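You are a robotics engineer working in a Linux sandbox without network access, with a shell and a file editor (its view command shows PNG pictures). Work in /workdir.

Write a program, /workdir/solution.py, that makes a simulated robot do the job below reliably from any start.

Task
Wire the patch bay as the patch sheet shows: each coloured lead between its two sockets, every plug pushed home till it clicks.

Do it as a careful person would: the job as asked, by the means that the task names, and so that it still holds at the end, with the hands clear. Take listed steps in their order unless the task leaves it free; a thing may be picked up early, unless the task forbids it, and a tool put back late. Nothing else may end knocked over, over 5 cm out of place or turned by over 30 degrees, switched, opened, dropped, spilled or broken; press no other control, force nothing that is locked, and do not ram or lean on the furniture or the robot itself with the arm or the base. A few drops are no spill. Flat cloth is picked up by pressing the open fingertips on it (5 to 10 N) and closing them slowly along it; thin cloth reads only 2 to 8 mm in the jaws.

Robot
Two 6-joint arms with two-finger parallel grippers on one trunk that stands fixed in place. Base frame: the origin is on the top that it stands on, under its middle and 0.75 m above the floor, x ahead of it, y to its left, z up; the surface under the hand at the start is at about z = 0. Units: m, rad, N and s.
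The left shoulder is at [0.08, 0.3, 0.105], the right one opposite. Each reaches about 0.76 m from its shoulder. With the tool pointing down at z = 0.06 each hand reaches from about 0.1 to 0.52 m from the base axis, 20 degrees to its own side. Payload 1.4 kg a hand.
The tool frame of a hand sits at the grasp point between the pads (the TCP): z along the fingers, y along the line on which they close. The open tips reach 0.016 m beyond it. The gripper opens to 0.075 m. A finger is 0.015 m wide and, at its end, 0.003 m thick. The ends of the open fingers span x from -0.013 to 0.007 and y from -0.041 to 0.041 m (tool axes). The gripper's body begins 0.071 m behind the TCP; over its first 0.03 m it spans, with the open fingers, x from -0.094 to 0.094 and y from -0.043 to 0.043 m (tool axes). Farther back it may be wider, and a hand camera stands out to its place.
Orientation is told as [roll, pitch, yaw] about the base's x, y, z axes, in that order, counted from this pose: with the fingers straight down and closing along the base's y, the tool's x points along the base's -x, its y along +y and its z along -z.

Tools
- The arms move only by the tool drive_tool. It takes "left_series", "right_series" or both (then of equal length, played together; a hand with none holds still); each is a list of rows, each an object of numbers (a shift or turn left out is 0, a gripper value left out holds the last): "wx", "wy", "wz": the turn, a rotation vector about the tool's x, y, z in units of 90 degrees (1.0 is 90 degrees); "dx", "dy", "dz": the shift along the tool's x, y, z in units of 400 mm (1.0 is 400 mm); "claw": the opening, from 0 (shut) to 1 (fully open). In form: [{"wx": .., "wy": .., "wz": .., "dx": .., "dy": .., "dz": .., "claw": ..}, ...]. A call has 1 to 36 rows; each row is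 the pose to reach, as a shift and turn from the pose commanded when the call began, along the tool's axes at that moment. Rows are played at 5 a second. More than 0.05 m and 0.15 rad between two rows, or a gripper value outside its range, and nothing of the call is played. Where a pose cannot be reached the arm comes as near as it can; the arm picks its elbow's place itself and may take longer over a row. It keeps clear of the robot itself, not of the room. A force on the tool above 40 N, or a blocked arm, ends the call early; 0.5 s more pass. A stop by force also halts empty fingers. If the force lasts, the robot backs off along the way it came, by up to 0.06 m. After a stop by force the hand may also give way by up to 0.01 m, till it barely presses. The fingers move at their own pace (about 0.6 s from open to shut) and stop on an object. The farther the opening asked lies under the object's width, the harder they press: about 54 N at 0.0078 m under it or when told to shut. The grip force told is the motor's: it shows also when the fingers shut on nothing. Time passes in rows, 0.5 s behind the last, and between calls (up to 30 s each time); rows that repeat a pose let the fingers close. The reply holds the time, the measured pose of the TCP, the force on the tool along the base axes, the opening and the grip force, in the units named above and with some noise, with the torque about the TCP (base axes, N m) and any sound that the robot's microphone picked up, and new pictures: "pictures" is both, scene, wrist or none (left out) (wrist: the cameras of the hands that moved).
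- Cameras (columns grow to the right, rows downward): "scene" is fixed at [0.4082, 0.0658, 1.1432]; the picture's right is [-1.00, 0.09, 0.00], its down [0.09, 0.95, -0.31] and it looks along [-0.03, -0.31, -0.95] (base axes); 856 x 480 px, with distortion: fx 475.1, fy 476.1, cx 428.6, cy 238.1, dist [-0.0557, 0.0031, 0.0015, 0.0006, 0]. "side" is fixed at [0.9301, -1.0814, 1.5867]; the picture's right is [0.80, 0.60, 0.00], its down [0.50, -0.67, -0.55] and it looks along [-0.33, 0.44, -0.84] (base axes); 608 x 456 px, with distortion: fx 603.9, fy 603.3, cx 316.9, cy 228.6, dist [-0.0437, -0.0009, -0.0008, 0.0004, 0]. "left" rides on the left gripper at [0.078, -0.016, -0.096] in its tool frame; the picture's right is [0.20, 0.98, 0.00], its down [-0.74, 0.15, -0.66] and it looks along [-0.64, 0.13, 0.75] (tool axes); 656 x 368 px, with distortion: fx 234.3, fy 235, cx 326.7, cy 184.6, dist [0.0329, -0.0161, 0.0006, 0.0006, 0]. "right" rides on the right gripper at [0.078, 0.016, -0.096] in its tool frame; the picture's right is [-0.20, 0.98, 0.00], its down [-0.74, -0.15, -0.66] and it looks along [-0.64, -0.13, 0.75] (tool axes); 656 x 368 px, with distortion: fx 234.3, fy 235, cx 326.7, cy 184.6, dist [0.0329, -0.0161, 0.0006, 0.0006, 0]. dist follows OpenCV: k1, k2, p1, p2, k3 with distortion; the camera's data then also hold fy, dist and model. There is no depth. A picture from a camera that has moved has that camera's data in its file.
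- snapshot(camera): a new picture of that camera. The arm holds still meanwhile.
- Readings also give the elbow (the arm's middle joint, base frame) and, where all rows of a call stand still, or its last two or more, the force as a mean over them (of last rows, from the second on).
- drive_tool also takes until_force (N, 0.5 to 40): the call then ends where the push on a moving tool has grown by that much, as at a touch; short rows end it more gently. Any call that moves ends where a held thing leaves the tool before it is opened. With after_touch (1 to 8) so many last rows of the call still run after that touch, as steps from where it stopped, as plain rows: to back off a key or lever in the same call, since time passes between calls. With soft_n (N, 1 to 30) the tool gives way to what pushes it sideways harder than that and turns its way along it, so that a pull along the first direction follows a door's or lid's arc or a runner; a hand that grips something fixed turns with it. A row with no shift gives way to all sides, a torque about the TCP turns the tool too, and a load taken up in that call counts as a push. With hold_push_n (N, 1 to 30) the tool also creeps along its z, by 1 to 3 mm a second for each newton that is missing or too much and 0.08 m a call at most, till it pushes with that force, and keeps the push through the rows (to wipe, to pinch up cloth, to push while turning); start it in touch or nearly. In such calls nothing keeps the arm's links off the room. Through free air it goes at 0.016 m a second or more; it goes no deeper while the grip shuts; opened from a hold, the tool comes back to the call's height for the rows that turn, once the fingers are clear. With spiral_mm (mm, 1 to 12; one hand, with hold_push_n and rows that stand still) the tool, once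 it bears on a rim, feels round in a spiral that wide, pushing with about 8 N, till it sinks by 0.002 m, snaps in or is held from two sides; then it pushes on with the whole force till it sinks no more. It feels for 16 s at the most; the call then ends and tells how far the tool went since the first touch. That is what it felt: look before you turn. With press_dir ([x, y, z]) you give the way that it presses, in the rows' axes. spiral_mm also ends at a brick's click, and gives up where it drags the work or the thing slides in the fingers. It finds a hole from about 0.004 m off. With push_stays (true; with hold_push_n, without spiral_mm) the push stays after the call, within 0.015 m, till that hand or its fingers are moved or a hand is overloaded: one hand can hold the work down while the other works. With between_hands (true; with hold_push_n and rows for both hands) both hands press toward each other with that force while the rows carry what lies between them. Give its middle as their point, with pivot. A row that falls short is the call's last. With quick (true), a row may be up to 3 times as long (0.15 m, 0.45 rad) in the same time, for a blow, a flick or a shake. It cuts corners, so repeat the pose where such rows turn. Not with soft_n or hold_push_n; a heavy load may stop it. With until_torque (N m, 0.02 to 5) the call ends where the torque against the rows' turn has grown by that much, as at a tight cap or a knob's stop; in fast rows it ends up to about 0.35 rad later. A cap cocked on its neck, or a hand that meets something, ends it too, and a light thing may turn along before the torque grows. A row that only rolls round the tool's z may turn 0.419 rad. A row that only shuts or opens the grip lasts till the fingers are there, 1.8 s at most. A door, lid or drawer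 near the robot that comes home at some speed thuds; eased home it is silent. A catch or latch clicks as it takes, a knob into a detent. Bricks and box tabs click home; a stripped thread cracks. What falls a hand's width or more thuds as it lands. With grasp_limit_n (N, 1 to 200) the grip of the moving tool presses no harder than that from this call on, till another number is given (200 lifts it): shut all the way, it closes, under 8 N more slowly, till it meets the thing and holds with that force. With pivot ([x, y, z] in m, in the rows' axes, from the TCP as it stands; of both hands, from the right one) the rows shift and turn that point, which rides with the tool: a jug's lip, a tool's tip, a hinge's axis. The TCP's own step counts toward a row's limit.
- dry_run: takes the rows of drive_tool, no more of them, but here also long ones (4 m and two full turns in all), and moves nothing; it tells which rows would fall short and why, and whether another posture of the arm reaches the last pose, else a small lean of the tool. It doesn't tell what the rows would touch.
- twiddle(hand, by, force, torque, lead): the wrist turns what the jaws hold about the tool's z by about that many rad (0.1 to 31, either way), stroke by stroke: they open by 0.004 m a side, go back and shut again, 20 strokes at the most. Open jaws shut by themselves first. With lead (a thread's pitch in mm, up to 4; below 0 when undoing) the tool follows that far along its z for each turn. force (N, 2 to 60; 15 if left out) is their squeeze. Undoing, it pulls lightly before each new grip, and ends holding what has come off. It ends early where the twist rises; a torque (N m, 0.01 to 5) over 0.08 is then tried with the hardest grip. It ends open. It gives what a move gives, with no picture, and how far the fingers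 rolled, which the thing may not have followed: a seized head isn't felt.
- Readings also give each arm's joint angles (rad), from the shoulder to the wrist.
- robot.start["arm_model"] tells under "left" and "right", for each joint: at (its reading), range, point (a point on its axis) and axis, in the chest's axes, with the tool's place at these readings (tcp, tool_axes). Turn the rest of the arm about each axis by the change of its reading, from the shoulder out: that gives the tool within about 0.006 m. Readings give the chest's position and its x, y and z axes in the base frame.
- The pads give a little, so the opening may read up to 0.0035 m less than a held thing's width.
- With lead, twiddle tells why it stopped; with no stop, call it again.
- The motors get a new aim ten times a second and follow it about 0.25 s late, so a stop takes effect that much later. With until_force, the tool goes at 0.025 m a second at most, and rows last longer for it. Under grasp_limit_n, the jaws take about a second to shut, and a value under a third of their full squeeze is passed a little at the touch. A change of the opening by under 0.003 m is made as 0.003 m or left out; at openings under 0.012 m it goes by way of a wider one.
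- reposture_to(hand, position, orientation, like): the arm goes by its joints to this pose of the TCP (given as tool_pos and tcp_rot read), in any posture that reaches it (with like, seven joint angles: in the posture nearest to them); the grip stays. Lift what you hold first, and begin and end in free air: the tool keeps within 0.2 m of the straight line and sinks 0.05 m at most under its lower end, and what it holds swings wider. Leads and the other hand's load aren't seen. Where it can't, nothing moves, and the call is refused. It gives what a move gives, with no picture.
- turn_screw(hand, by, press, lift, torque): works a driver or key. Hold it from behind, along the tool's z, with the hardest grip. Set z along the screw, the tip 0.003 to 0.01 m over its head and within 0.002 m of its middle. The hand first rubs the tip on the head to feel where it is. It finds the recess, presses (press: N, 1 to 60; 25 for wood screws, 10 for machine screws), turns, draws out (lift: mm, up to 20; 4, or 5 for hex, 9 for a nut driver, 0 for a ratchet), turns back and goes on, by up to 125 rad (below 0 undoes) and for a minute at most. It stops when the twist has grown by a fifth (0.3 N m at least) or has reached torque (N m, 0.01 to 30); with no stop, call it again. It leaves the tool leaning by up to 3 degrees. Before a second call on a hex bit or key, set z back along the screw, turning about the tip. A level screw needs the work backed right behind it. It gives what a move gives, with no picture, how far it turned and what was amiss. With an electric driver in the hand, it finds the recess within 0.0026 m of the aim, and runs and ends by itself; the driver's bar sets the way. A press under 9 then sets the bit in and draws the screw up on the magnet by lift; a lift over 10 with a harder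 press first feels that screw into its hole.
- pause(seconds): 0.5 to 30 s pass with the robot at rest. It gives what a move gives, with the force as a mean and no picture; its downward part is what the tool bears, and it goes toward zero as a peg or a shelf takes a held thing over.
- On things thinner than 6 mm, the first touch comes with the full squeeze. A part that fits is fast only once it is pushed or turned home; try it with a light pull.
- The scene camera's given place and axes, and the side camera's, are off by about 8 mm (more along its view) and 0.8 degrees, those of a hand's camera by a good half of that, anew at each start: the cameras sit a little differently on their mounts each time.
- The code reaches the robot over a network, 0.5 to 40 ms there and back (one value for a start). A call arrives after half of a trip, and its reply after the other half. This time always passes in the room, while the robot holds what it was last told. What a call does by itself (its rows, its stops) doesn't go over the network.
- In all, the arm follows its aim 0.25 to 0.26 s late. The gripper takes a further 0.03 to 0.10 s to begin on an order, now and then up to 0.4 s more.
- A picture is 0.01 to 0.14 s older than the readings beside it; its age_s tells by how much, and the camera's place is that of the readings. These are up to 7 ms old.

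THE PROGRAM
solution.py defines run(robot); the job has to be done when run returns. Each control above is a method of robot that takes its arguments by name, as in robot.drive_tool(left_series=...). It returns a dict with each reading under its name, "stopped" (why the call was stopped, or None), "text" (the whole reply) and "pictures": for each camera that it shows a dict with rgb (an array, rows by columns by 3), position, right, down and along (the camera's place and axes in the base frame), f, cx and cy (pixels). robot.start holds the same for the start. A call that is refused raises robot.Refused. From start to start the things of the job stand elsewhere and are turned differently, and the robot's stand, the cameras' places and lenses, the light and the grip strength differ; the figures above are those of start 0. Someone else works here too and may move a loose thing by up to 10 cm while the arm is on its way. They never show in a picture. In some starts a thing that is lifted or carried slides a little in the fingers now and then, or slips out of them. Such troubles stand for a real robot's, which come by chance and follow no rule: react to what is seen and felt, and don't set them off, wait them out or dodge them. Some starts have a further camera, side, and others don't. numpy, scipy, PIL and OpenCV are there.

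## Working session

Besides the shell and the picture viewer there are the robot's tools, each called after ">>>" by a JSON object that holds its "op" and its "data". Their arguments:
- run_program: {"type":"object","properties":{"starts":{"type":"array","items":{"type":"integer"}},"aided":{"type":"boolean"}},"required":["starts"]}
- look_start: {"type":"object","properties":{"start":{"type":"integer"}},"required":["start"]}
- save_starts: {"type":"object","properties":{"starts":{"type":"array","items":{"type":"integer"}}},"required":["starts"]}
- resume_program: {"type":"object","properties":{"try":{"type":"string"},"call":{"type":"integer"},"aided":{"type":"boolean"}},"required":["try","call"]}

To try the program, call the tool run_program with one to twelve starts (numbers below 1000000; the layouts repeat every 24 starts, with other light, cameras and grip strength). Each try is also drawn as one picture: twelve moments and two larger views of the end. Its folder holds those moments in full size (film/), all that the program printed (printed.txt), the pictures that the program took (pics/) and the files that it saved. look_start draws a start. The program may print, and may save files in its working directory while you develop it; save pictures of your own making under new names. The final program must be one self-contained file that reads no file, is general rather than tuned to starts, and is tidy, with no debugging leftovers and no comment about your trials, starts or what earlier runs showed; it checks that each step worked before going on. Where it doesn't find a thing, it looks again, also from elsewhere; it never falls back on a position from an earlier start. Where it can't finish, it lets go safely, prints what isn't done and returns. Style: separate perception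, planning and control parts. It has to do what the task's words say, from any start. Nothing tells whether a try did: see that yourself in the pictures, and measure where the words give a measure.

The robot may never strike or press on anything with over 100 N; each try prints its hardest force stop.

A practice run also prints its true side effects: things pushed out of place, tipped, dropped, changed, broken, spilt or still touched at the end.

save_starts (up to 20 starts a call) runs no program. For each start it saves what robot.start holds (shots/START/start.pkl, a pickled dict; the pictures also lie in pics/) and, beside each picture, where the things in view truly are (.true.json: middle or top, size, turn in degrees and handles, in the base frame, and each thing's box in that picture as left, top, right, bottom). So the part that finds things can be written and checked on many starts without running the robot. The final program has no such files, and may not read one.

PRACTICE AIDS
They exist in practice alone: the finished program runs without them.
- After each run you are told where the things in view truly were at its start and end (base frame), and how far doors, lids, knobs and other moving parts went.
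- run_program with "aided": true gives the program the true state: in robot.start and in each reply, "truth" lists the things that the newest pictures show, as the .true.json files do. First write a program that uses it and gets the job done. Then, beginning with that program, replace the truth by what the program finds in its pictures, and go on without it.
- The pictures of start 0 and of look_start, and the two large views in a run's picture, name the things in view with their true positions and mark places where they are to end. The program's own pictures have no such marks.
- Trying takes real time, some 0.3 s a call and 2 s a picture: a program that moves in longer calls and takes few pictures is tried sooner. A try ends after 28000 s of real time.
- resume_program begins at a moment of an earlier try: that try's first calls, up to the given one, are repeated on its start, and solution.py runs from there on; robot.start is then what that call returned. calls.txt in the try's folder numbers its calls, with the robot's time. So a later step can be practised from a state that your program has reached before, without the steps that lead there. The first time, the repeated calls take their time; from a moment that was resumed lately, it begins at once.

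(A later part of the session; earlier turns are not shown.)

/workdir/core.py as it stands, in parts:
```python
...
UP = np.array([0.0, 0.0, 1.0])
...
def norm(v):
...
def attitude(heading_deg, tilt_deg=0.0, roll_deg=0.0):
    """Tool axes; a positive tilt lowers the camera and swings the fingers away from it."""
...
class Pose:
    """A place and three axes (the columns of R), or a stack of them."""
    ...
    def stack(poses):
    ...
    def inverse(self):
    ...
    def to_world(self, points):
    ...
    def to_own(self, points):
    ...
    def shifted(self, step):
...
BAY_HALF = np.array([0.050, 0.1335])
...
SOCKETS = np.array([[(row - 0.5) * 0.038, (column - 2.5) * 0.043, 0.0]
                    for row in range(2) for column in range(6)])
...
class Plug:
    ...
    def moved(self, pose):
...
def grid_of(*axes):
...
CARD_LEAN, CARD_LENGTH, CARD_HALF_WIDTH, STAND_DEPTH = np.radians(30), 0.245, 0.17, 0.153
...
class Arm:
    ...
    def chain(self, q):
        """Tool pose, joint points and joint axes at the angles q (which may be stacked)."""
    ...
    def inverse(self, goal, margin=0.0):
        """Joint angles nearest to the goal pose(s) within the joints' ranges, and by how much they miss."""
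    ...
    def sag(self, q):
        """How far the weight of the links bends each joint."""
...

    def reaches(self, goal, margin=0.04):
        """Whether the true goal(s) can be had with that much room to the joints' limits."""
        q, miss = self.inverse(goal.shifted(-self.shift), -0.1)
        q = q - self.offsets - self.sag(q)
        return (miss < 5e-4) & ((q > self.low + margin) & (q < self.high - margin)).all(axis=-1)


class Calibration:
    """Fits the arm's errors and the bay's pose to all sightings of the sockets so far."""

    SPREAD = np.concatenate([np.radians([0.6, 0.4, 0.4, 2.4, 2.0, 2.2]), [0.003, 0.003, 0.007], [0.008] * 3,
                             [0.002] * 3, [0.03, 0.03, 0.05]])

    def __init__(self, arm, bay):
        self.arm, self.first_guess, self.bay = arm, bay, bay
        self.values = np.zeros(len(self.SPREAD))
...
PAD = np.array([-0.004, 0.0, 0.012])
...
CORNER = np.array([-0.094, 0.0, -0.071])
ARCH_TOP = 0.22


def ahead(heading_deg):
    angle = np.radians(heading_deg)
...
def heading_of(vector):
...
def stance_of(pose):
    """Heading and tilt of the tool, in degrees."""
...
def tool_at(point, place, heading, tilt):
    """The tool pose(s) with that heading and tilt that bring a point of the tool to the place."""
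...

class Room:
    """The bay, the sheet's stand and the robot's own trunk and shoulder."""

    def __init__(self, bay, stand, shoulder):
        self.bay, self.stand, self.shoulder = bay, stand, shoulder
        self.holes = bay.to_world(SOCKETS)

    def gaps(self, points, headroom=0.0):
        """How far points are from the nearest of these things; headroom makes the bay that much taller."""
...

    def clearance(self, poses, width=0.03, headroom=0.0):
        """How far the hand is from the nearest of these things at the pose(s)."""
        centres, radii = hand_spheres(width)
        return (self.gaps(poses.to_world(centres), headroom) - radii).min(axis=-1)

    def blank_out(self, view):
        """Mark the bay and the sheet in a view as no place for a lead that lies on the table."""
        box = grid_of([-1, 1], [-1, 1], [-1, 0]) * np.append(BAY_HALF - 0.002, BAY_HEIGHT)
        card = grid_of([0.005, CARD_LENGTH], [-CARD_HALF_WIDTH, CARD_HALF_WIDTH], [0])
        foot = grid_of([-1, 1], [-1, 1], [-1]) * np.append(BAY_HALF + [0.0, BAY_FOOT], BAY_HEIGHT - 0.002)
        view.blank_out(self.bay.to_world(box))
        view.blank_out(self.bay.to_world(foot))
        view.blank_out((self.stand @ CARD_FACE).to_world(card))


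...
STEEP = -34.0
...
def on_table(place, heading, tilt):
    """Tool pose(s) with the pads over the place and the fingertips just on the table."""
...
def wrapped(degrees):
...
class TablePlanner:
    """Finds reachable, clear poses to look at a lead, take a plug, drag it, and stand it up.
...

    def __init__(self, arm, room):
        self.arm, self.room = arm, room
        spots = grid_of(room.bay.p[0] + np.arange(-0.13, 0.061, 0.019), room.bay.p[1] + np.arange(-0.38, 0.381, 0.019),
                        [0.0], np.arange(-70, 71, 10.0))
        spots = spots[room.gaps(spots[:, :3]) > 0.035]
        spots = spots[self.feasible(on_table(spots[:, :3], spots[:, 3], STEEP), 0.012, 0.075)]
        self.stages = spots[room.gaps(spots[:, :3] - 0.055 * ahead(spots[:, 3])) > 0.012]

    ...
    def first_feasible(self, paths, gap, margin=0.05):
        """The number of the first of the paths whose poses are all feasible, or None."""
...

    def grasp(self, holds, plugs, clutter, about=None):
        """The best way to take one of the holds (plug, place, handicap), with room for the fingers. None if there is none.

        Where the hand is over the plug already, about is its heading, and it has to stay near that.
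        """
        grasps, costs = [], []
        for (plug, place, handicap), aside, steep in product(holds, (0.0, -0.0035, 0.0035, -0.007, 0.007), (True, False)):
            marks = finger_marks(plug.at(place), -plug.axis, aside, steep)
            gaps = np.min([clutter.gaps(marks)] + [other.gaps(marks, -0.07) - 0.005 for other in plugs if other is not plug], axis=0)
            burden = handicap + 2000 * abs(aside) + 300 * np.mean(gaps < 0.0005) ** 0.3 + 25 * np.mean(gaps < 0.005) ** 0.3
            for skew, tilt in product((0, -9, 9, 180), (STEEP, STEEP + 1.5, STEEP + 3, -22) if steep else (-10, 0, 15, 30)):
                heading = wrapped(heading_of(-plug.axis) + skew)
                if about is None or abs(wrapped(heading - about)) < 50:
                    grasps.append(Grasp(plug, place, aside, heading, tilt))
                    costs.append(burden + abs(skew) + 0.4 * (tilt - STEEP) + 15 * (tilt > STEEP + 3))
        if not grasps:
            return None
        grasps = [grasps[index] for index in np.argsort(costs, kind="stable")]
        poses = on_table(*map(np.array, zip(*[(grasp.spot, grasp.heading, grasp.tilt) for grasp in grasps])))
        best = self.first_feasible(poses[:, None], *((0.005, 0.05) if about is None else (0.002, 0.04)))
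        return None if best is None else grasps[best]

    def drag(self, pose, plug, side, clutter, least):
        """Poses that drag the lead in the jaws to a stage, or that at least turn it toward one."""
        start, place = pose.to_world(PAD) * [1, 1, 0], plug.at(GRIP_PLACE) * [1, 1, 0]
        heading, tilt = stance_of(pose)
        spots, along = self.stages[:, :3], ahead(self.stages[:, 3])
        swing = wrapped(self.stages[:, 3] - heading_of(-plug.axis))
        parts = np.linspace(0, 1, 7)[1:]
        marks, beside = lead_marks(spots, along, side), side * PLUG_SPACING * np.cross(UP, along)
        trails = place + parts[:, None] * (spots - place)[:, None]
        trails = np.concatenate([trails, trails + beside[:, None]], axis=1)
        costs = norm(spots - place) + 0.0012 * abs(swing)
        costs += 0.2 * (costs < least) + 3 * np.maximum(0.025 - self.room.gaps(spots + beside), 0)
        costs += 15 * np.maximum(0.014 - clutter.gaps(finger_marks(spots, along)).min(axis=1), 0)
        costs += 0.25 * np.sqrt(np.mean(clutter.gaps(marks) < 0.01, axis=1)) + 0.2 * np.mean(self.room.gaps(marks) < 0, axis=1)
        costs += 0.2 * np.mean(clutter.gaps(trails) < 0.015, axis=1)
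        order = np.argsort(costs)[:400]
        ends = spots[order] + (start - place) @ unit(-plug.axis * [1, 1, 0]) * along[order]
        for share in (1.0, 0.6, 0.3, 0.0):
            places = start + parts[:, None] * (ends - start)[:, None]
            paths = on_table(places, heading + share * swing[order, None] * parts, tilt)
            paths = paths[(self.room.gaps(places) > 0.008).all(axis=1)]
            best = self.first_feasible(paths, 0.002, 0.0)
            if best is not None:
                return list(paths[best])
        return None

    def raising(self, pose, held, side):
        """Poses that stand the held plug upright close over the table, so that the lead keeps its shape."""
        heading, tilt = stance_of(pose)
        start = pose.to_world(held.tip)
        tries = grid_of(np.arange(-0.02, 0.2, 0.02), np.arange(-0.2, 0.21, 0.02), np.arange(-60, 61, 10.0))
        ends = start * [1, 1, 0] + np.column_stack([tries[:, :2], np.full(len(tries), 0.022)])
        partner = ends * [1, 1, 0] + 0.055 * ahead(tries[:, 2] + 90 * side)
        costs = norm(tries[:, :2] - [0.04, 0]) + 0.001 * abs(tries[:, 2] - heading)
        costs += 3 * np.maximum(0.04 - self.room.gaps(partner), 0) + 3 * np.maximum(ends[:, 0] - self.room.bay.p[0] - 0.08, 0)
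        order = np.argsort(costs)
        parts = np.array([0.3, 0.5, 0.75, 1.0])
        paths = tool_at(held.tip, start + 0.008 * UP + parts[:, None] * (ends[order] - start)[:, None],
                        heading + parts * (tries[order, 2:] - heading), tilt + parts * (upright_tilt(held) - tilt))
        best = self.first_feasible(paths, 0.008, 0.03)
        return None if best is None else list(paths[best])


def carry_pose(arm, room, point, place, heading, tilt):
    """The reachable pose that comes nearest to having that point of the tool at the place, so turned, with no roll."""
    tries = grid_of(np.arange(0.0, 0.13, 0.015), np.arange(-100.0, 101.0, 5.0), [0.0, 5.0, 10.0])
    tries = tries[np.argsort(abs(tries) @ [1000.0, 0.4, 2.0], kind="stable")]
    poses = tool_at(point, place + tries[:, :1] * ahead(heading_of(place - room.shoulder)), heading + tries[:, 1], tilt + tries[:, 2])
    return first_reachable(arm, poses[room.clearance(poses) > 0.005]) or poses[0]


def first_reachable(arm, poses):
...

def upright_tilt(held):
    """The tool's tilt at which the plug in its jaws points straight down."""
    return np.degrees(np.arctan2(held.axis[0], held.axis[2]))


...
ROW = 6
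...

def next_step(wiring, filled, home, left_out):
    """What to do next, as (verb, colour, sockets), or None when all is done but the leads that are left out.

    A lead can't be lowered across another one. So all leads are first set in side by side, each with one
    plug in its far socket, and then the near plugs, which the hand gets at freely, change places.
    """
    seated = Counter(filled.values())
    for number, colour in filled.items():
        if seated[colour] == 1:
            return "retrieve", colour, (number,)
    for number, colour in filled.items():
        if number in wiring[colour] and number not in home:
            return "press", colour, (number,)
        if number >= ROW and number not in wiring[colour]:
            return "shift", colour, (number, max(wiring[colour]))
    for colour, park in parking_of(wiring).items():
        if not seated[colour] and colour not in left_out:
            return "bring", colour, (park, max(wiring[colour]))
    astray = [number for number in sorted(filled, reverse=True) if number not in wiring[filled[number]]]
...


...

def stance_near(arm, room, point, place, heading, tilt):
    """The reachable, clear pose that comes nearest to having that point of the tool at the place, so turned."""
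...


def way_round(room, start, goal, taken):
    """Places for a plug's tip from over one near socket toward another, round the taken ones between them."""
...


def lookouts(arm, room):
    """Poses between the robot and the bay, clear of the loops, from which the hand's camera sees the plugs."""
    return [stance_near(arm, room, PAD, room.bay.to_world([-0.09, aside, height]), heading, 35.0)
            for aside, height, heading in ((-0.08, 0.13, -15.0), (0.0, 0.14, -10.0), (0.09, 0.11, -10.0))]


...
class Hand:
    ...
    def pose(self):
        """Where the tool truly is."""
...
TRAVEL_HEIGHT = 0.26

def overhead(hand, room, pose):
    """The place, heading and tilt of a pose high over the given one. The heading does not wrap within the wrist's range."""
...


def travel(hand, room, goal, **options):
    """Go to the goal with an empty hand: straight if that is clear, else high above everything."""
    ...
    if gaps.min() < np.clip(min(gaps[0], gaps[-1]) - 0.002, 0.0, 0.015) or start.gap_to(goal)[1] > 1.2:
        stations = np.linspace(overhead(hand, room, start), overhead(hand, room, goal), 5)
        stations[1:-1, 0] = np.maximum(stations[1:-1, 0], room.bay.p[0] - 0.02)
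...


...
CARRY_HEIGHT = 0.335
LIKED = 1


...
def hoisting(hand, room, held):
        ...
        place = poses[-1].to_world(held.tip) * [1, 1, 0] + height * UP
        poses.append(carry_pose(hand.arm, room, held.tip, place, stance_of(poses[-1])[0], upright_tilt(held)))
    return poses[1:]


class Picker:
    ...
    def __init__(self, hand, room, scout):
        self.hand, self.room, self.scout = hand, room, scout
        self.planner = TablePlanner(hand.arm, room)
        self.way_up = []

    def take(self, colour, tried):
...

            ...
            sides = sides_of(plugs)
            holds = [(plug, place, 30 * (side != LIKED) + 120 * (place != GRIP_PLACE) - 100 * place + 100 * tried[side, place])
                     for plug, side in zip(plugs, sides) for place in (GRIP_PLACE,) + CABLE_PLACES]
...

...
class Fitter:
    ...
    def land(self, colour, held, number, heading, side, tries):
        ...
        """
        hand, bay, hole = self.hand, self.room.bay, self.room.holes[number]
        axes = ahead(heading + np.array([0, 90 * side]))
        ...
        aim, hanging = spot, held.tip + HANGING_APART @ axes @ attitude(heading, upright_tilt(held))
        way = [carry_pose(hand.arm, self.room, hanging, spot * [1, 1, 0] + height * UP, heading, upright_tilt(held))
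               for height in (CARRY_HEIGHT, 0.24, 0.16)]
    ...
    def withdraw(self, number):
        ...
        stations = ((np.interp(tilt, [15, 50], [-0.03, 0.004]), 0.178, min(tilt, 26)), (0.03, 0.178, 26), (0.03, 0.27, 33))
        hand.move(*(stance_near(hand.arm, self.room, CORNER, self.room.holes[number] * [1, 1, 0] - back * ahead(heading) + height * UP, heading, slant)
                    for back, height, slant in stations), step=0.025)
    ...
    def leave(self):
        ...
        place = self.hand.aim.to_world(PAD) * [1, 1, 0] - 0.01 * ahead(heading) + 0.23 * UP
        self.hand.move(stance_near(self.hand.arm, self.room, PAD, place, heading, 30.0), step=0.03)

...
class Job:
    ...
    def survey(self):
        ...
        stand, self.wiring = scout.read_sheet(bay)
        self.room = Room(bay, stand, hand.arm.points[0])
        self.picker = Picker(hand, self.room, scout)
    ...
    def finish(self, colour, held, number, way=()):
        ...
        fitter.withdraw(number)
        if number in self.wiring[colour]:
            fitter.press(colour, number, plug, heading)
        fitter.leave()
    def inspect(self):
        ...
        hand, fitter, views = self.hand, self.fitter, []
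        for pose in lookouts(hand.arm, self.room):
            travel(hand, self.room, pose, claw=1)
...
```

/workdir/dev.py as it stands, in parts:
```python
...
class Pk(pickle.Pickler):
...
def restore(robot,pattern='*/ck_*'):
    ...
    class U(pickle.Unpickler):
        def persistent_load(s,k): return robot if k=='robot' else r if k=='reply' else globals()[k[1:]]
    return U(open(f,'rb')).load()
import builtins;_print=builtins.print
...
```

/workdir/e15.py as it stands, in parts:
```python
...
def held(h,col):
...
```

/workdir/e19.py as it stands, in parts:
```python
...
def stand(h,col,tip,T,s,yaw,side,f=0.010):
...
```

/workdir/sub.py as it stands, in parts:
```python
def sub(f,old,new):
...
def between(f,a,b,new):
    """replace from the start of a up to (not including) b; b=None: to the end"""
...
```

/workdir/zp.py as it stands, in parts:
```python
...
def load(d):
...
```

```bash
cd /workdir && cat src/30_plugs.py; cat t40.py t41.py
```

```text
# =============================================================================
# Perception: plugs
# =============================================================================

# Places along a plug, counted from its middle toward its tip, and its radii.
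BOOT_END, BOOT, SHOULDER, BARREL, COLLAR, SHAFT, TIP = -0.0385, -0.0345, -0.0277, -0.0125, 0.0026, 0.0086, 0.0385
RINGS = (0.0231, 0.0291)
BARREL_RADIUS, SHAFT_RADIUS = 0.0072, 0.0032
PLUG_SPACING = 0.048

# Hue as an angle in the plane (log red/green, log green/blue), its spread, and the least chroma.
HUES = {"yellow": (80, 20, 0.5), "orange": (47, 17, 0.7), "purple": (-56, 25, 0.3), "blue": (-132, 25, 0.3), "white": None}


class Plug:
    """A plug's middle and the direction of its tip, or a stack of them."""

    def __init__(self, middle, axis, score=0.0):
        self.middle, self.axis, self.score = np.asarray(middle, float), unit(axis), score
        self.doubt = 0.0

    @staticmethod
    def through(point, place, axis):
        """The plug whose given place along it lies at the point."""
        return Plug(point - place * unit(axis), axis)

    def at(self, place):
        return self.middle + place * self.axis

    @property
    def tip(self):
        return self.at(TIP)

    @property
    def lean(self):
        return np.degrees(np.arccos(np.clip(-self.axis[..., 2], -1, 1)))

    def gaps(self, points, start=BOOT_END):
        """How far points are from the plug's axis between the given place and its tip."""
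        along = np.clip((points - self.middle) @ self.axis, start, TIP)
        return norm(points - self.at(along[..., None]))

    def moved(self, pose):
        return Plug(pose.to_world(self.middle), self.axis @ pose.R.T, self.score)


def loose_in(hole):
    """A plug that sits in the hole short of home."""
    return Plug.through(hole - 0.017 * UP, TIP, -UP)


def colour_match(logs, colour):
    """From 0 to 1, how well logarithms of (red, green, blue) fit the colour's name."""
    u, v = logs[..., 0] - logs[..., 1], logs[..., 1] - logs[..., 2]
    chroma = np.hypot(u, v)
    if not HUES.get(colour):
        lit = ramp(logs[..., 1], 3.0, 4.2) if colour == "white" else 1.0
        return lit * ramp(np.hypot(u - 0.04, v - 0.04), 0.45, 0.22)
    hue, spread, least = HUES[colour]
    off = (np.degrees(np.arctan2(v, u)) - hue + 180) % 360 - 180
    return ramp(chroma, 0.5 * least, 1.3 * least) * ramp(abs(off), 1.2 * spread, 0.6 * spread)


def channels_of(view, colour):
    """Brightness, two chroma channels and the match with the colour, as one image."""
    if colour not in view.channels:
        logs = cv2.GaussianBlur(view.logs, (0, 0), 0.8)
        image = np.dstack([cv2.GaussianBlur(view.grey, (0, 0), 0.5), logs[..., 0] - logs[..., 1],
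                           logs[..., 1] - logs[..., 2], colour_match(logs, colour)])
        view.channels[colour] = image.astype(np.float32)
    return view.channels[colour]


def probe_table():
    """Groups of points on a plug as a camera sees it.

    A point is (along, aside, toward the camera) in metres, then (along, aside) in steps of about a pixel.
    """
    def front(place, radius, angle, step=0):
        return place, radius * np.sin(angle), radius * np.cos(angle), step, 0

    def flanks(places, radius):
        return [[(place, side * radius, 0, 0, side * step) for place in places for side in (-1, 1)] for step in (-1, 1)]

    def across(place, radius, angles):
        return [[front(place, radius, angle, step) for angle in angles] for step in (-1, 1)]

    barrel = np.linspace(SHOULDER + 0.004, COLLAR - 0.003, 4)
    return {
        "skin": [[front(place, BARREL_RADIUS, angle) for place in barrel] for angle in (-0.6, 0, 0.6)],
        "barrel flanks": flanks(barrel, BARREL_RADIUS),
        "collar flanks": flanks([(COLLAR + SHAFT) / 2], BARREL_RADIUS),
        "shaft flanks": flanks([0.014, 0.020, 0.0263], SHAFT_RADIUS),
        "boot flanks": flanks([-0.033], 0.004),
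        "shoulder": across(SHOULDER, BARREL_RADIUS, (-0.4, 0, 0.4)),
        "collar": across(COLLAR, BARREL_RADIUS, (-0.6, 0, 0.6)),
        "collar end": across(SHAFT, BARREL_RADIUS, (-0.9, 0.9)),
        "boot": [[front(-0.034, 0.004, angle) for angle in (-0.3, 0.3)]],
        "cable": [[front(place, 0.0025, 0) for place in (-0.043, -0.049)]],
        "rings": [[front(place + shift, SHAFT_RADIUS, angle) for place in RINGS for angle in (-0.4, 0.4)]
                  for shift in (-0.0024, 0, 0.0024)],
        "beside": [[(place, side * 0.011, 0, 0, side) for place in barrel[1:3] for side in (-1, 1)]],
    }


PROBES = {name: np.array(points, float) for name, points in probe_table().items()}


def plug_evidence(view, colour, plugs, blur=0.0, shaft=1.0):
    """From about 0 to 1 for each of the plugs: how well the view shows it. A blur forgives that much error."""
    eye = view.pose.p - plugs.middle
    aside = unit(np.cross(plugs.axis, eye))
    axes = np.stack([plugs.axis, aside, np.cross(aside, plugs.axis)], 1)
    pixel = norm(eye) / view.focal[0]
    step = np.maximum(pixel, blur)
    table = np.concatenate([points.reshape(-1, 5) for points in PROBES.values()])
    own = table[:, :3] + step[:, None, None] * np.pad(table[:, 3:], ((0, 0), (0, 1)))
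    values = view.sample(channels_of(view, colour), plugs.middle[:, None] + own @ axes)
    ends = np.cumsum([points[..., 0].size for points in PROBES.values()])[:-1]
    seen = {name: part.reshape((len(step),) + points.shape[:2] + (4,))
            for (name, points), part in zip(PROBES.items(), np.split(values, ends, axis=1))}

    def soft(x, scale=0.35):
        return x / (abs(x) + scale)

    def edge(name):
        jump = seen[name][:, 0] - seen[name][:, 1]
        return soft(norm(jump[..., :3] * [1, 0.7, 0.7])).mean(axis=1)

    def mean(name, channel):
        return seen[name][..., channel].mean(axis=(1, 2))

    skin, rings = seen["skin"], seen["rings"][..., 0]
    tint = mean("skin", 3)
    rough = soft(norm(np.diff(skin[..., :3], axis=2)), 0.6).mean(axis=(1, 2))
    shoulder = soft(np.diff(seen["shoulder"][..., 0], axis=1)).mean(axis=(1, 2))
    boot = soft(skin[:, 1, :, 0].mean(axis=1) - mean("boot", 0))
    ring = soft(np.minimum(rings[:, 0], rings[:, 2]) - rings[:, 1], 0.2).mean(axis=1)
    score = (2.5 * edge("barrel flanks") + 0.7 * edge("collar flanks") + 0.4 * edge("boot flanks") + shoulder + 0.7 * boot
             + edge("collar") + 0.6 * edge("collar end") - 2.0 * rough + 2.0 * tint + 0.5 * mean("cable", 3)
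             + shaft * (1.2 * edge("shaft flanks") + 1.5 * ring * ramp(step, 0.0016, 0.0008)))
    if HUES.get(colour):
        score -= 0.7 * mean("beside", 3) + 0.7 * seen["collar"][:, 1, :, 3].mean(axis=1)
    inside = (skin[..., 0] > 0).all(axis=(1, 2))
    return inside * score * (0.4 + 0.6 * ramp(tint, 0.0, 0.4)) / (6.0 + 1.2 * shaft)


def best_plug(judge, build, seeds, spread, rounds=7, starts=4, count=150):
    """Climb from the best seeds to the parameters whose plug the judge likes most.

    build makes plugs of parameters; judge(plugs, blur) scores them; spread is how far apart the seeds are.
    """
    random = np.random.default_rng(0)
    scores = np.concatenate([judge(build(seeds[i:i + 2000]), 0.002) for i in range(0, len(seeds), 2000)])
    chosen = []
    for index in np.argsort(-scores)[:200]:
        if len(chosen) < starts and all(np.abs((seeds[index] - other) / spread).max() > 2 for other in chosen):
            chosen.append(seeds[index])
    found = []
    for centre in chosen:
        shape = np.diag(np.square(spread))
        for blur in np.geomspace(0.0015, 0.0002, rounds):
            tries = np.vstack([centre, random.multivariate_normal(centre, shape, count)])
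            elite = tries[np.argsort(-judge(build(tries), blur))[:count // 8]]
            shape = 0.25 * shape + 0.9 * np.cov(elite.T)
            centre = elite[:count // 20].mean(axis=0)
        plugs = build(centre[None])
        found.append(Plug(plugs.middle[0], plugs.axis[0], float(judge(plugs, 0.0)[0])))
    return sorted(found, key=lambda plug: -plug.score)


def judge_in(views, colour, shaft=1.0):
    return lambda plugs, blur: np.mean([plug_evidence(view, colour, plugs, blur, shaft) for view in views], axis=0) - plugs.doubt


def grid_of(*axes):
    return np.stack(np.meshgrid(*axes, indexing="ij"), -1).reshape(-1, len(axes))


def cable_evidence(view, colour, lines):
    """From 0 to 1: how well the view shows a cable along the best of the lines, which are rows of points."""
    across = unit(np.cross(np.gradient(lines, axis=-2), lines - view.pose.p))
    middle, left, right = (view.sample(channels_of(view, colour), lines + shift * across) for shift in (0.0, -0.0055, 0.0055))
    if HUES[colour]:
        hue, _, least = HUES[colour]
        weights, tint = np.array([0, np.cos(np.radians(hue)), np.sin(np.radians(hue)), 0]) / least, 1.0
    else:
        weights, tint = np.array([1.4, 0, 0, 0]), middle[..., 3]
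    ridge = tint * ramp(middle @ weights - np.maximum(left @ weights, right @ weights), 0.05, 0.5)
    return np.where(view.sample(view.open, lines) > 0.5, ridge, 0.4).mean(axis=-1).max()


def trailing_cables(plug):
    """Lines along which the cable may leave a lying plug."""
    aside, skew, bend = grid_of([-0.002, 0.0, 0.002], np.arange(-0.24, 0.25, 0.06), np.arange(-12, 12.1, 1.5)).T[..., None]
    run = np.arange(0.005, 0.06, 0.005)
    off = aside + skew * run + bend * run ** 2
    return plug.at(BOOT_END - run[:, None]) + off[..., None] * np.cross(plug.axis, UP) - 0.003 * UP


def hanging_side(view, colour, held):
    """To which side of the upright plug in the jaws its cable hangs down: 1 left, -1 right, 0 if that isn't plain."""
    drop = np.arange(0.0, 0.055, 0.005)[:, None]
    top = held.moved(view.tool).at(COLLAR)
    aside, slant = grid_of(np.arange(0.018, 0.1, 0.0015), np.arange(-0.4, 0.41, 0.05)).T[..., None, None]
    left, right = (cable_evidence(view, colour, top - drop * UP + side * (aside + slant * drop) * view.tool.R[:, 1]) for side in (1, -1))
    return int(np.sign(left - right)) if abs(left - right) > 0.3 else 0


def lying_plugs(view, colour, centre, reach, cable_weight=0.3):
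    """Plugs that lie flat on the table within reach (x, y) of the centre; the best first."""
    places = grid_of(*[np.arange(at - half, at + half, 0.004) for at, half in zip(centre, reach)], [BARREL_RADIUS])
    ring = np.column_stack([np.cos(np.arange(8) * np.pi / 4), np.sin(np.arange(8) * np.pi / 4), np.zeros(8)])
    blob = view.sample(channels_of(view, colour), places[:, None] + 0.003 * ring[::2]).mean(axis=1)
    likely = blob[:, 3] * view.sample(view.open, places)
    if not HUES[colour]:
        around = np.sort(view.sample(view.grey, places[:, None] + 0.016 * ring), axis=1)[:, 4]
        likely *= ramp(blob[:, 0], 3.5, 5.6) * ramp(blob[:, 0] - around, 0.1, 0.8)
    chosen = np.argsort(-likely)[:600]
    chosen = chosen[likely[chosen] > 0.15]
    if not len(chosen):
        return []
    seeds = np.array([[x, y, angle] for x, y, _ in places[chosen] for angle in np.radians(np.arange(0, 360, 15))])

    def build(x):
        axis = np.column_stack([np.cos(x[:, 2]), np.sin(x[:, 2]), np.zeros(len(x))])
        return Plug.through(np.column_stack([x[:, :2], np.full(len(x), BARREL_RADIUS)]), BARREL, axis)
    judge, spread = judge_in([view], colour), np.array([0.003, 0.003, 0.15])
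    plugs = best_plug(judge, build, seeds, spread, starts=6)
    flips = [np.append(plug.at(BARREL)[:2], np.arctan2(-plug.axis[1], -plug.axis[0])) for plug in distinct(plugs)[:3]]
    plugs += [best_plug(judge, build, flip[None], spread)[0] for flip in flips]
    for plug in plugs:
        plug.score += cable_weight * (cable_evidence(view, colour, trailing_cables(plug)) - 0.9)
    return distinct([plug for plug in plugs if view.sample(view.open, plug.at(BARREL)) > 0.5])


def distinct(plugs, apart=0.012):
    """The best of the plugs in each place, the best of all first."""
    kept = []
    for plug in sorted(plugs, key=lambda plug: -plug.score):
        if all(norm(plug.at(BARREL) - other.at(BARREL)) > apart for other in kept):
            kept.append(plug)
    return kept


def held_plug(views, colour, guess, spread):
    """The plug in the jaws, in the tool's frame, from views in which it sat the same way."""
    def build(x):
        pitch = np.arctan2(guess.axis[0], guess.axis[2]) + x[:, 3]
        axis = np.column_stack([np.sin(pitch), x[:, 4], np.cos(pitch)])
        facing = np.column_stack([np.cos(pitch), np.zeros(len(x)), -np.sin(pitch)])
        plugs = Plug(guess.middle * [1, 0, 1] + x[:, :1] * axis + x[:, 1:2] * facing + x[:, 2:3] * [0, 1, 0], axis)
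        plugs.doubt = 0.008 * np.sum(np.square(x / doubt), axis=1)
        return plugs

    def judge(plugs, blur):
        return np.mean([plug_evidence(view, colour, plugs.moved(view.tool), blur) for view in views], axis=0) - plugs.doubt
    colour = colour if HUES[colour] else "grey"
    doubt = np.array([3 * spread, spread, 0.002, 15 * spread, 0.03])
    seeds = np.random.default_rng(0).normal(size=(1200, 5)) * doubt
    return best_plug(judge, build, seeds, np.array([0.002, 0.002, 0.001, 0.04, 0.02]), rounds=10, starts=2)[0]


def standing_plugs(view, colour, near, reach, holes, most_lean=27):
    """Plugs whose tips rest on the bay, or loosely in one of the holes, within reach of a point; the best first."""
    def build(x):
        lean = np.maximum(norm(x[:, 3:]), 1e-6)[:, None]
        plugs = Plug.through(near * [1, 1, 0] + x[:, :3] + BAY_HEIGHT * UP, TIP, np.column_stack([x[:, 3:] * np.sin(lean) / lean, -np.cos(lean)]))
        in_hole = norm(plugs.tip[:, None, :2] - holes[:, :2]).min(axis=1, initial=1.0) < 0.005
        rise = x[:, 2] - SHAFT_RADIUS * (1 - np.cos(lean[:, 0]))
        plugs.doubt = 0.02 * np.square((rise - np.where(in_hole, np.clip(rise, -0.01, 0.0), 0.0)) / 0.002)
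        return plugs
    most = np.radians(most_lean)
    count = int(np.clip(1.2e8 * (reach * most) ** 2, 2000, 300000))
    seeds = np.random.default_rng(0).uniform([-reach, -reach, -0.002, -most, -most], [reach, reach, 0.002, most, most], (count, 5))
    seeds = seeds[norm(seeds[:, 3:]) < most + 0.15]
    image, plugs = channels_of(view, colour), build(seeds)
    skin, boot = (view.sample(image, np.stack([plugs.at(place) for place in places])).mean(axis=0) for places in ((-0.021, -0.004), (BOOT,)))
    seeds = seeds[np.argsort(-skin[:, 3] - 0.5 * ramp(skin[:, 0] - boot[:, 0], -0.3, 1.0))[:20000]]
    sunk = [np.append((hole - near)[:2], [-0.009, *lean]) for hole in holes if norm((hole - near)[:2]) < 1.4 * reach
            for lean in grid_of([-0.1, 0.0, 0.1], [-0.1, 0.0, 0.1])]
    seeds = np.vstack([seeds, *sunk])
    return distinct(best_plug(judge_in([view], colour), build, seeds, np.array([0.004, 0.004, 0.002, 0.08, 0.08]), rounds=10))


def seated_plug(views, colour, hole):
    """The plug that sits in a socket, loosely or all the way home."""
    def build(x):
        plugs = Plug.through(hole + x[:, :3] * [1, 1, 0], SHAFT + abs(x[:, 2:3]), np.column_stack([x[:, 3:], -np.ones(len(x))]))
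        wobble = np.interp(abs(x[:, 2]), [0.012, 0.018], [0.03, 0.12])
        plugs.doubt = 0.02 * (np.square(norm(x[:, :2]) / 0.002) + np.square(norm(x[:, 3:]) / wobble) + np.maximum(abs(x[:, 2]) / 0.022, 1) ** 8 - 1)
        return plugs
    seeds = np.random.default_rng(0).uniform([-0.002, -0.002, 0, -0.12, -0.12], [0.002, 0.002, 0.022, 0.12, 0.12], (900, 5))
    return best_plug(judge_in(views, colour, 0.0), build, seeds, np.array([0.001, 0.001, 0.003, 0.04, 0.04]), starts=2)[0]


from t31 import *
import os
def stand_gap(stand,points):
    own=stand.to_own(points)
    beyond=np.stack([own[...,0]*np.cos(CARD_LEAN)+own[...,2]*np.sin(CARD_LEAN),-own[...,0]-STAND_DEPTH,abs(own[...,1])-CARD_HALF_WIDTH,own[...,2]-CARD_LENGTH*np.cos(CARD_LEAN)],-1)
    return norm(np.maximum(beyond,0))+np.minimum(beyond.max(axis=-1),0)
for d in sorted(glob.glob('runs/'+sys.argv[1])):
    run=d[5:]
    try: job=jobof(run)
    except Exception as e: continue
    arm=job.hand.arm;L=load(run);K=[k for k in sorted(L) if 'right_joint angles' in L[k]]
    q=np.array([np.array(L[k]['right_joint angles'])[JOINTS] for k in K]);_,P,_=arm.chain(q)
    s=np.linspace(0,1,14)[:,None]
    up=stand_gap(job.room.stand,P[:,1,None]+s*(P[:,2]-P[:,1])[:,None]);fo=stand_gap(job.room.stand,P[:,2,None]+s*(P[:,3]-P[:,2])[:,None])
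    S=[(k,t['centre'],t['yaw']) for k in K for t in L[k].get('truth',[]) if 'sheet' in t['name']]
    mv=[(a[0],b[0],round(norm(np.subtract(a[1],b[1]))*1e3)) for a,b in zip(S,S[1:]) if norm(np.subtract(a[1],b[1]))>0.0015]
    i=up.min(1).argmin()
    print(run,'up %.0f at %d s=%.1f'%(up.min()*1e3,K[i],up[i].argmin()/13),q[i,:2].round(2),'fore %.0f'%(fo.min()*1e3),S[0][1:] if S else '',mv[:3])
    if len(sys.argv)>2:
        print(P[0].round(3))
        for j,k in enumerate(K):
            if up[j,3:].min()<0.04 and k<int(sys.argv[2]): print(k,L[k]['tag'][-20:],q[j,:2].round(2),(up[j,::2]*1e3).round())
from t31 import *
def stand_gap(stand,points):
    own=stand.to_own(points)
    beyond=np.stack([own[...,0]*np.cos(CARD_LEAN)+own[...,2]*np.sin(CARD_LEAN),-own[...,0]-STAND_DEPTH,abs(own[...,1])-CARD_HALF_WIDTH,own[...,2]-CARD_LENGTH*np.cos(CARD_LEAN)],-1)
    return norm(np.maximum(beyond,0))+np.minimum(beyond.max(axis=-1),0)
def true_stand(t):
    R=turn([0,0,np.radians(t['yaw']-90)]);return Pose(np.array(t['centre'])*[1,1,0]+R@[0.0765,0,0],R)
if __name__=='__main__':
  for d in sorted(glob.glob('runs/'+sys.argv[1])):
    run=d[5:]
    try: job=jobof(run)
    except Exception as e: continue
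    arm=job.hand.arm;L=load(run);K=[k for k in sorted(L) if 'right_joint angles' in L[k]]
    S=[(k,t) for k in K for t in L[k].get('truth',[]) if 'sheet' in t['name']]
    if not S: continue
    T=true_stand(S[0][1]);e=T.inverse()@job.room.stand;out=[]
    for (a,ta),(b,tb) in zip(S,S[1:]):
        m=np.subtract(tb['centre'],ta['centre'])
        if norm(m)<0.0015: continue
        ks=[k for k in K if a<=k<=b];T=true_stand(ta)
        q=np.array([np.array(L[k]['right_joint angles'])[JOINTS] for k in ks]);q=q+arm.offsets+arm.sag(q)
        qq=np.concatenate([np.linspace(x,y,5) for x,y in zip(q,q[1:])]);tool,P,_=arm.chain(qq);s=np.linspace(0,1,14)[:,None]
        up=stand_gap(T,P[:,1,None]+s*(P[:,2]-P[:,1])[:,None]);c,r=hand_spheres(0.03);hg=stand_gap(T,tool.shifted(arm.shift).to_world(c))-r
        i=up.min(1).argmin()
        out.append(f"{a}-{b} {(m[:2]*1e3).round().astype(int)} up {up.min()*1e3:.0f}@{ks[i//5+1]},s{up[i].argmin()/13:.1f},q{qq[i,0]:.1f} hand {hg.min()*1e3:.0f}")
    print(run[1:].replace('start',''),'err',(e.p[:2]*1e3).round().astype(int),'%.0f'%np.degrees(rotvec_of(e.R)[2]),' | '.join(out[:3]))
```

```bash
cd /workdir && cp -r src src_039 && cat sub.py && cat > p40.py <<'EOF'
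from sub import *
# ---- arm
between('src/50_arm.py','    def reaches(self, goal, margin=0.04):','class Calibration:','''    def posture(self, goal, margin):
        """The joints' places at the true goal(s), and whether these can be had with that much room to the joints' limits."""
        bent, miss = self.inverse(goal.shifted(-self.shift), -0.1)
        q = bent - self.offsets - self.sag(bent)
        return self.chain(bent)[1], (miss < 5e-4) & ((q > self.low + margin) & (q < self.high - margin)).all(axis=-1)


''')
# ---- room
sub('src/55_room.py','ARCH_TOP = 0.22\n','''ARCH_TOP = 0.22
# Shares of the way from the shoulder to the elbow, and the room that the upper arm needs round them.
UPPER_ARM = np.array([(0.2, 0.052), (0.3, 0.048), (0.4, 0.044), (0.55, 0.044), (0.7, 0.044), (0.85, 0.044), (1.0, 0.048)])
''')
between('src/55_room.py','class Room:','    def clearance(self, poses','''def box_gaps(beyond):
    """How far points are from a box, given by how much they lie beyond each of its faces."""
    return norm(np.maximum(beyond, 0)) + np.minimum(beyond.max(axis=-1), 0)


class Room:
    """The bay, the sheet's stand and the robot's own trunk and shoulder, and the arm that moves among them."""

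    def __init__(self, bay, stand, arm):
        self.bay, self.stand, self.arm = bay, stand, arm
        self.shoulder = arm.points[0]
        self.holes = bay.to_world(SOCKETS)

    def stand_gaps(self, points):
        x, y, z = np.moveaxis(self.stand.to_own(points), -1, 0)
        return box_gaps(np.stack([x * np.cos(CARD_LEAN) + z * np.sin(CARD_LEAN), -x - STAND_DEPTH,
                                  abs(y) - CARD_HALF_WIDTH, z - CARD_LENGTH * np.cos(CARD_LEAN)], -1))

    def gaps(self, points, headroom=0.0):
        """How far points are from the nearest of these things; headroom makes the bay that much taller."""
        own = self.bay.to_own(points)
        bay = box_gaps(np.concatenate([abs(own[..., :2]) - BAY_HALF, own[..., 2:] - headroom], -1))
        shoulder = np.maximum(norm(points[..., :2] - self.shoulder[:2]) - 0.06, points[..., 2] - 0.135)
        return np.minimum.reduce([bay, self.stand_gaps(points), shoulder, norm(points[..., :2]) - 0.088])

''')
sub('src/55_room.py','''    def blank_out(self, view):''','''    def burden(self, poses, gap, margin):
        """By how many centimetres the upper arm is too near the sheet at the poses.

        It is infinite where the hand isn't clear by the gap, or a joint is within the margin of its limit.
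        """
        burden = np.full(poses.p.shape[:-1], np.inf)
        clear = self.clearance(poses) > gap
        if clear.any():
            joints, reached = self.arm.posture(poses[clear], margin)
            axis = joints[:, 1, None] + UPPER_ARM[:, :1] * (joints[:, 2] - joints[:, 1])[:, None]
            burden[clear] = np.where(reached, 100 * (UPPER_ARM[:, 1] - self.stand_gaps(axis)).max(axis=-1, initial=0), np.inf)
        return burden

    def choose(self, paths, costs, gap, margin):
        """The number of the path, or single pose, whose cost and worst burden add up to the least. None if none will do."""
        order, best, least = np.argsort(costs, kind="stable"), None, np.inf
        for start in range(0, len(order), 60):
            batch = order[start:start + 60]
            if costs[batch[0]] >= least:
                break
            totals = costs[batch] + self.burden(paths[batch], gap, margin).reshape(len(batch), -1).max(axis=1)
            if totals.min() < least:
                best, least = batch[totals.argmin()], totals.min()
        return best

    def best_of(self, poses, costs, gap, margin=0.03):
        """The pose that is chosen so, or else the cheapest."""
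        best = self.choose(poses, costs, gap, margin)
        return poses[costs.argmin() if best is None else best]

    def blank_out(self, view):''')
# ---- table
f='src/60_table.py'
between(f,'    def __init__(self, arm, room):','    def grasp(self, holds','''    def __init__(self, room):
        self.room = room
        spots = grid_of(room.bay.p[0] + np.arange(-0.13, 0.061, 0.019), room.bay.p[1] + np.arange(-0.38, 0.381, 0.019),
                        [0.0], np.arange(-70, 71, 10.0))
        spots = spots[room.gaps(spots[:, :3]) > 0.035]
        spots = spots[room.burden(on_table(spots[:, :3], spots[:, 3], STEEP), 0.012, 0.075) < np.inf]
        self.stages = spots[room.gaps(spots[:, :3] - 0.055 * ahead(spots[:, 3])) > 0.012]

    def viewpoint(self, target, heading):
        """A pose from which the hand's camera sees the target clear of the fingers."""
        tries = grid_of(np.arange(-90, 91, 15.0), np.arange(-20, 31, 10.0), [0.015, 0.035], [-0.08, 0.0, 0.08], [0.11, 0.15, 0.2])
        costs = abs(tries[:, 0] - heading) / 80 + abs(tries[:, 1]) / 30 + abs(tries[:, 2:]) @ [15.0, 7.5, 12.5]
        R = attitude(tries[:, 0], tries[:, 1])
        poses = Pose(target - (R @ tries[:, 2:, None])[..., 0], R)
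        best = self.room.choose(poses, costs, 0.02, 0.05)
        return None if best is None else poses[best]

    def steepest(self, place, heading, least):
        """The pose with the pads at the place that is tilted back as far as the wrist allows."""
        poses = tool_at(PAD, place, heading, np.arange(least, 45.0))
        return poses[int(self.room.arm.posture(poses, 0.05)[1].argmax())]

''')
sub(f,'''        grasps = [grasps[index] for index in np.argsort(costs, kind="stable")]
''','')
sub(f,'best = self.first_feasible(poses[:, None], *((0.005, 0.05)','best = self.room.choose(poses, np.array(costs) / 20, *((0.005, 0.05)')
sub(f,'''            paths = paths[(self.room.gaps(places) > 0.008).all(axis=1)]
            best = self.first_feasible(paths, 0.002, 0.0)
            if best is not None:
                return list(paths[best])
''','''            free = (self.room.gaps(places) > 0.008).all(axis=1)
            best = self.room.choose(paths[free], costs[order][free] / 0.05, 0.002, 0.0)
            if best is not None:
                return list(paths[free][best])
''')
between(f,'''        order = np.argsort(costs)
        parts = np.array([0.3''','def upright_tilt','''        parts = np.array([0.3, 0.5, 0.75, 1.0])
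        paths = tool_at(held.tip, start + 0.008 * UP + parts[:, None] * (ends - start)[:, None],
                        heading + parts * (tries[:, 2:] - heading), tilt + parts * (upright_tilt(held) - tilt))
        best = self.room.choose(paths, costs / 0.06, 0.008, 0.03)
        return None if best is None else list(paths[best])


def carry_pose(room, point, place, heading, tilt):
    """The reachable pose that comes nearest to having that point of the tool at the place, so turned, with no roll."""
    tries = grid_of(np.arange(0.0, 0.13, 0.015), np.arange(-100.0, 101.0, 5.0), [0.0, 5.0, 10.0])
    poses = tool_at(point, place + tries[:, :1] * ahead(heading_of(place - room.shoulder)), heading + tries[:, 1], tilt + tries[:, 2])
    return room.best_of(poses, abs(tries) @ [1000.0, 0.4, 2.0] / 30, 0.005)


''')
f='src/65_wiring.py'
between(f,'def stance_near','def way_round','''def stance_near(room, point, place, heading, tilt):
    """The reachable, clear pose that comes nearest to having that point of the tool at the place, so turned."""
    tries = grid_of(np.arange(0, 37, 4.0), np.arange(-12, 37, 4.0), np.arange(-24, 25, 3.0))
    poses = tool_at(point, place + tries[:, :1] / 1000 * ahead(heading), heading + tries[:, 1], tilt + tries[:, 2])
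    return room.best_of(poses, abs(tries) @ [1.0, 0.8, 0.7] / 6, 0.002)


''')
sub(f,'def lookouts(arm, room):','def lookouts(room):')
sub(f,'stance_near(arm, room, PAD, room.bay','stance_near(room, PAD, room.bay')
sub(f,'''def next_step(wiring''','''def due_for_pressing(wiring, filled, number):
    """Whether the plug in a socket is where it belongs, and its cable spans no plug that has yet to be moved.

    The hand bends a cable down when it presses from above, and that would bar the way to such a plug.
    """
    first, last = sorted(socket % ROW for socket in wiring[filled[number]])
    spanned = [other for other in filled if first < other % ROW < last and other not in wiring[filled[other]]]
    return number in wiring[filled[number]] and (number >= ROW or not spanned)


def next_step(wiring''')
sub(f,'if number in wiring[colour] and number not in home:','if number not in home and due_for_pressing(wiring, filled, number):')
f='src/75_scout.py'
between(f,'def overhead','def travel','''def overhead(room, pose):
    """The place, heading and tilt of a pose high over the given one. The heading does not wrap within the wrist's range."""
    heading, _ = stance_of(pose)
    place = pose.to_world(PAD) * [1, 1, 0] + TRAVEL_HEIGHT * UP
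    bearing = heading_of(place - room.shoulder)
    tries = grid_of(np.arange(0.0, 0.2, 0.02), np.arange(-40.0, 61.0, 5.0))
    costs = 500 * tries[:, 0] + abs(tries[:, 1] - 20 * np.cos(np.radians(heading - bearing)))
    best = room.best_of(tool_at(PAD, place + tries[:, :1] * ahead(bearing), heading, tries[:, 1]), costs / 20, 0.02, 0.05)
    return np.append(best.to_world(PAD), [bearing + wrapped(heading - bearing), stance_of(best)[1]])


''')
sub(f,'overhead(hand, room, start), overhead(hand, room, goal)','overhead(room, start), overhead(room, goal)')
f='src/80_picker.py'
sub(f,'carry_pose(hand.arm, room, held.tip','carry_pose(room, held.tip')
sub(f,'TablePlanner(hand.arm, room)','TablePlanner(room)')
sub(f,'LIKED = 1\n','')
sub(f,'30 * (side != LIKED)','30 * (side < 0)')
f='src/85_fitter.py'
sub(f,'hand, bay, hole = self.hand, self.room.bay, self.room.holes[number]','hand, bay, hole = self.hand, self.room.bay, self.room.holes[number]')
sub(f,'carry_pose(hand.arm, self.room, hanging','carry_pose(self.room, hanging')
sub(f,'stance_near(hand.arm, self.room, CORNER','stance_near(self.room, CORNER')
sub(f,'stance_near(self.hand.arm, self.room, PAD','stance_near(self.room, PAD')
f='src/90_job.py'
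sub(f,'Room(bay, stand, hand.arm.points[0])','Room(bay, stand, hand.arm)')
sub(f,'stance_near(self.hand.arm, self.room, PAD','stance_near(self.room, PAD')
sub(f,'lookouts(hand.arm, self.room)','lookouts(self.room)')
sub(f,'        if number in self.wiring[colour]:\n            fitter.press','        if due_for_pressing(self.wiring, fitter.filled, number):\n            fitter.press')
sub('dev.py',"    return U(open(f,'rb')).load()","    job,i=U(open(f,'rb')).load();job.room.arm=job.hand.arm\n    return job,i")
EOF
python3 p40.py && python3 build.py dev.py e24.py && grep -n "reaches\|feasible\|first_reach" core.py; cat t31.py; cat src/10_geometry.py | sed -n 1,100p
```

```text
def sub(f,old,new):
    f='/workdir/src/'+f if f[0].isdigit() else f
    s=open(f).read();assert s.count(old)==1,(f,s.count(old),old[:60]);open(f,'w').write(s.replace(old,new))
def between(f,a,b,new):
    """replace from the start of a up to (not including) b; b=None: to the end"""
    f='/workdir/src/'+f if f[0].isdigit() else f
    s=open(f).read();assert s.count(a)==1,(f,s.count(a),a);i=s.index(a);j=len(s) if b is None else s.index(b,i+1);open(f,'w').write(s[:i]+new+s[j:])
undefined: []
from zp import *
import glob,core
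class U(pickle.Unpickler):
    def persistent_load(s,k): return None if k in('robot','reply') else getattr(core,k[1:])
def jobof(run,i=0): return U(open(sorted(glob.glob(f'/workdir/runs/{run}/ck_*'))[i],'rb')).load()[0]
if __name__=='__main__':
  for run in ('030_start0',):
    job=jobof(run);F=job.fitter;room=job.room;arm=job.hand.arm
    for n,taken in ((0,[1,2]),(1,[2]),(2,[1,3]),(3,[4]),(4,[3]),(5,[4]),(6,[0]),(7,[0,1]),(9,[2]),(10,[3]),(11,[4])):
        h=best_heading(room,room.holes[n],taken);t=55 if n<6 else 45;p=tool_at(PAD,room.holes[n]+0.032*UP,h,t);o=room.holes[n]*[1,1,0]
        place=o-0.036*ahead(h);z=p.to_world(CORNER)[2]
        P=[stance_near(arm,room,CORNER,place+zz*UP,h,s) for zz,s in ((z+0.004,t),(z+0.03,min(t,50)),(0.275,42))]+[stance_near(arm,room,PAD,o-0.01*ahead(h)+0.23*UP,h,30.0),stance_near(arm,room,PAD,o-0.036*ahead(h)+0.22*UP,h,40.0)]
        print(n,h,*['%.0f/%.0f c%.0f t%.0f|'%(*stance_of(q),(q.to_world(CORNER)-o)@ahead(h)*1e3,(q.to_world(FINGERTIP)-o)@ahead(h)*1e3) for q in P],arm.reaches(tool_at(FINGERTIP,o+0.14*UP,h,15.),0.03),'%.0f'%(room.clearance(tool_at(FINGERTIP,o+0.09*UP,h,15.))*1e3))
"""Wire the patch bay as the patch sheet shows.

Parts: geometry, perception (bay, sheet, plugs), arm model, planning, control, the job.
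Units are metres and radians unless a name says otherwise.
"""
import re
from collections import Counter, namedtuple
from itertools import product

import cv2
import numpy as np
from scipy.optimize import least_squares
from scipy.spatial.transform import Rotation

# =============================================================================
# Geometry
# =============================================================================

UP = np.array([0.0, 0.0, 1.0])
FINGERS_DOWN = np.diag([-1.0, 1.0, -1.0])


def norm(v):
    return np.linalg.norm(v, axis=-1)


def unit(v):
    v = np.asarray(v, float)
    return v / np.maximum(norm(v), 1e-9)[..., None]


def ramp(x, low, high):
    """0 at low, 1 at high, linear in between."""
    return np.clip((x - low) / (high - low), 0.0, 1.0)


def turn(rotvec):
    rotvec = np.asarray(rotvec, float)
    return Rotation.from_rotvec(rotvec.reshape(-1, 3)).as_matrix().reshape(rotvec.shape + (3,))


def rotvec_of(R):
    return Rotation.from_matrix(R.reshape(-1, 3, 3)).as_rotvec().reshape(R.shape[:-1])


def attitude(heading_deg, tilt_deg=0.0, roll_deg=0.0):
    """Tool axes; a positive tilt lowers the camera and swings the fingers away from it."""
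    heading, tilt, roll = (np.radians(angle)[..., None] for angle in (heading_deg, tilt_deg, roll_deg))
    return turn(heading * UP) @ turn(tilt * [0, -1, 0]) @ turn(roll * [1, 0, 0]) @ FINGERS_DOWN


class Pose:
    """A place and three axes (the columns of R), or a stack of them."""

    def __init__(self, p, R=None):
        self.p = np.asarray(p, float)
        self.R = np.eye(3) if R is None else np.asarray(R, float)

    @staticmethod
    def stack(poses):
        return Pose([pose.p for pose in poses], [pose.R for pose in poses])

    @staticmethod
    def placing(own_point, at, R):
        """The pose with axes R that brings its own point to the place at."""
        p = at - R @ own_point
        return Pose(p, np.broadcast_to(R, p.shape + (3,)))

    def __getitem__(self, index):
        return Pose(self.p[index], self.R[index])

    def __matmul__(self, other):
        return Pose(self.p + (self.R @ other.p[..., None])[..., 0], self.R @ other.R)

    def inverse(self):
        back = np.swapaxes(self.R, -1, -2)
        return Pose(-(back @ self.p[..., None])[..., 0], back)

    def to_world(self, points):
        origin = self.p[..., None, :] if self.p.ndim > 1 else self.p
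        return np.asarray(points, float) @ np.swapaxes(self.R, -1, -2) + origin

    def to_own(self, points):
        return (np.asarray(points, float) - self.p) @ self.R

    def shifted(self, step):
        return Pose(self.p + step, self.R)

    def nudged(self, step):
        """Shifted by step[:3] and turned by step[3:], both along the outer axes."""
        return Pose(self.p + step[:3], turn(step[3:]) @ self.R)

    def gap_to(self, other):
        """Distance and angle to another pose."""
        return norm(other.p - self.p), norm(rotvec_of(np.swapaxes(self.R, -1, -2) @ other.R))


class View:
    """A picture with its lens and the pose of its camera."""
```

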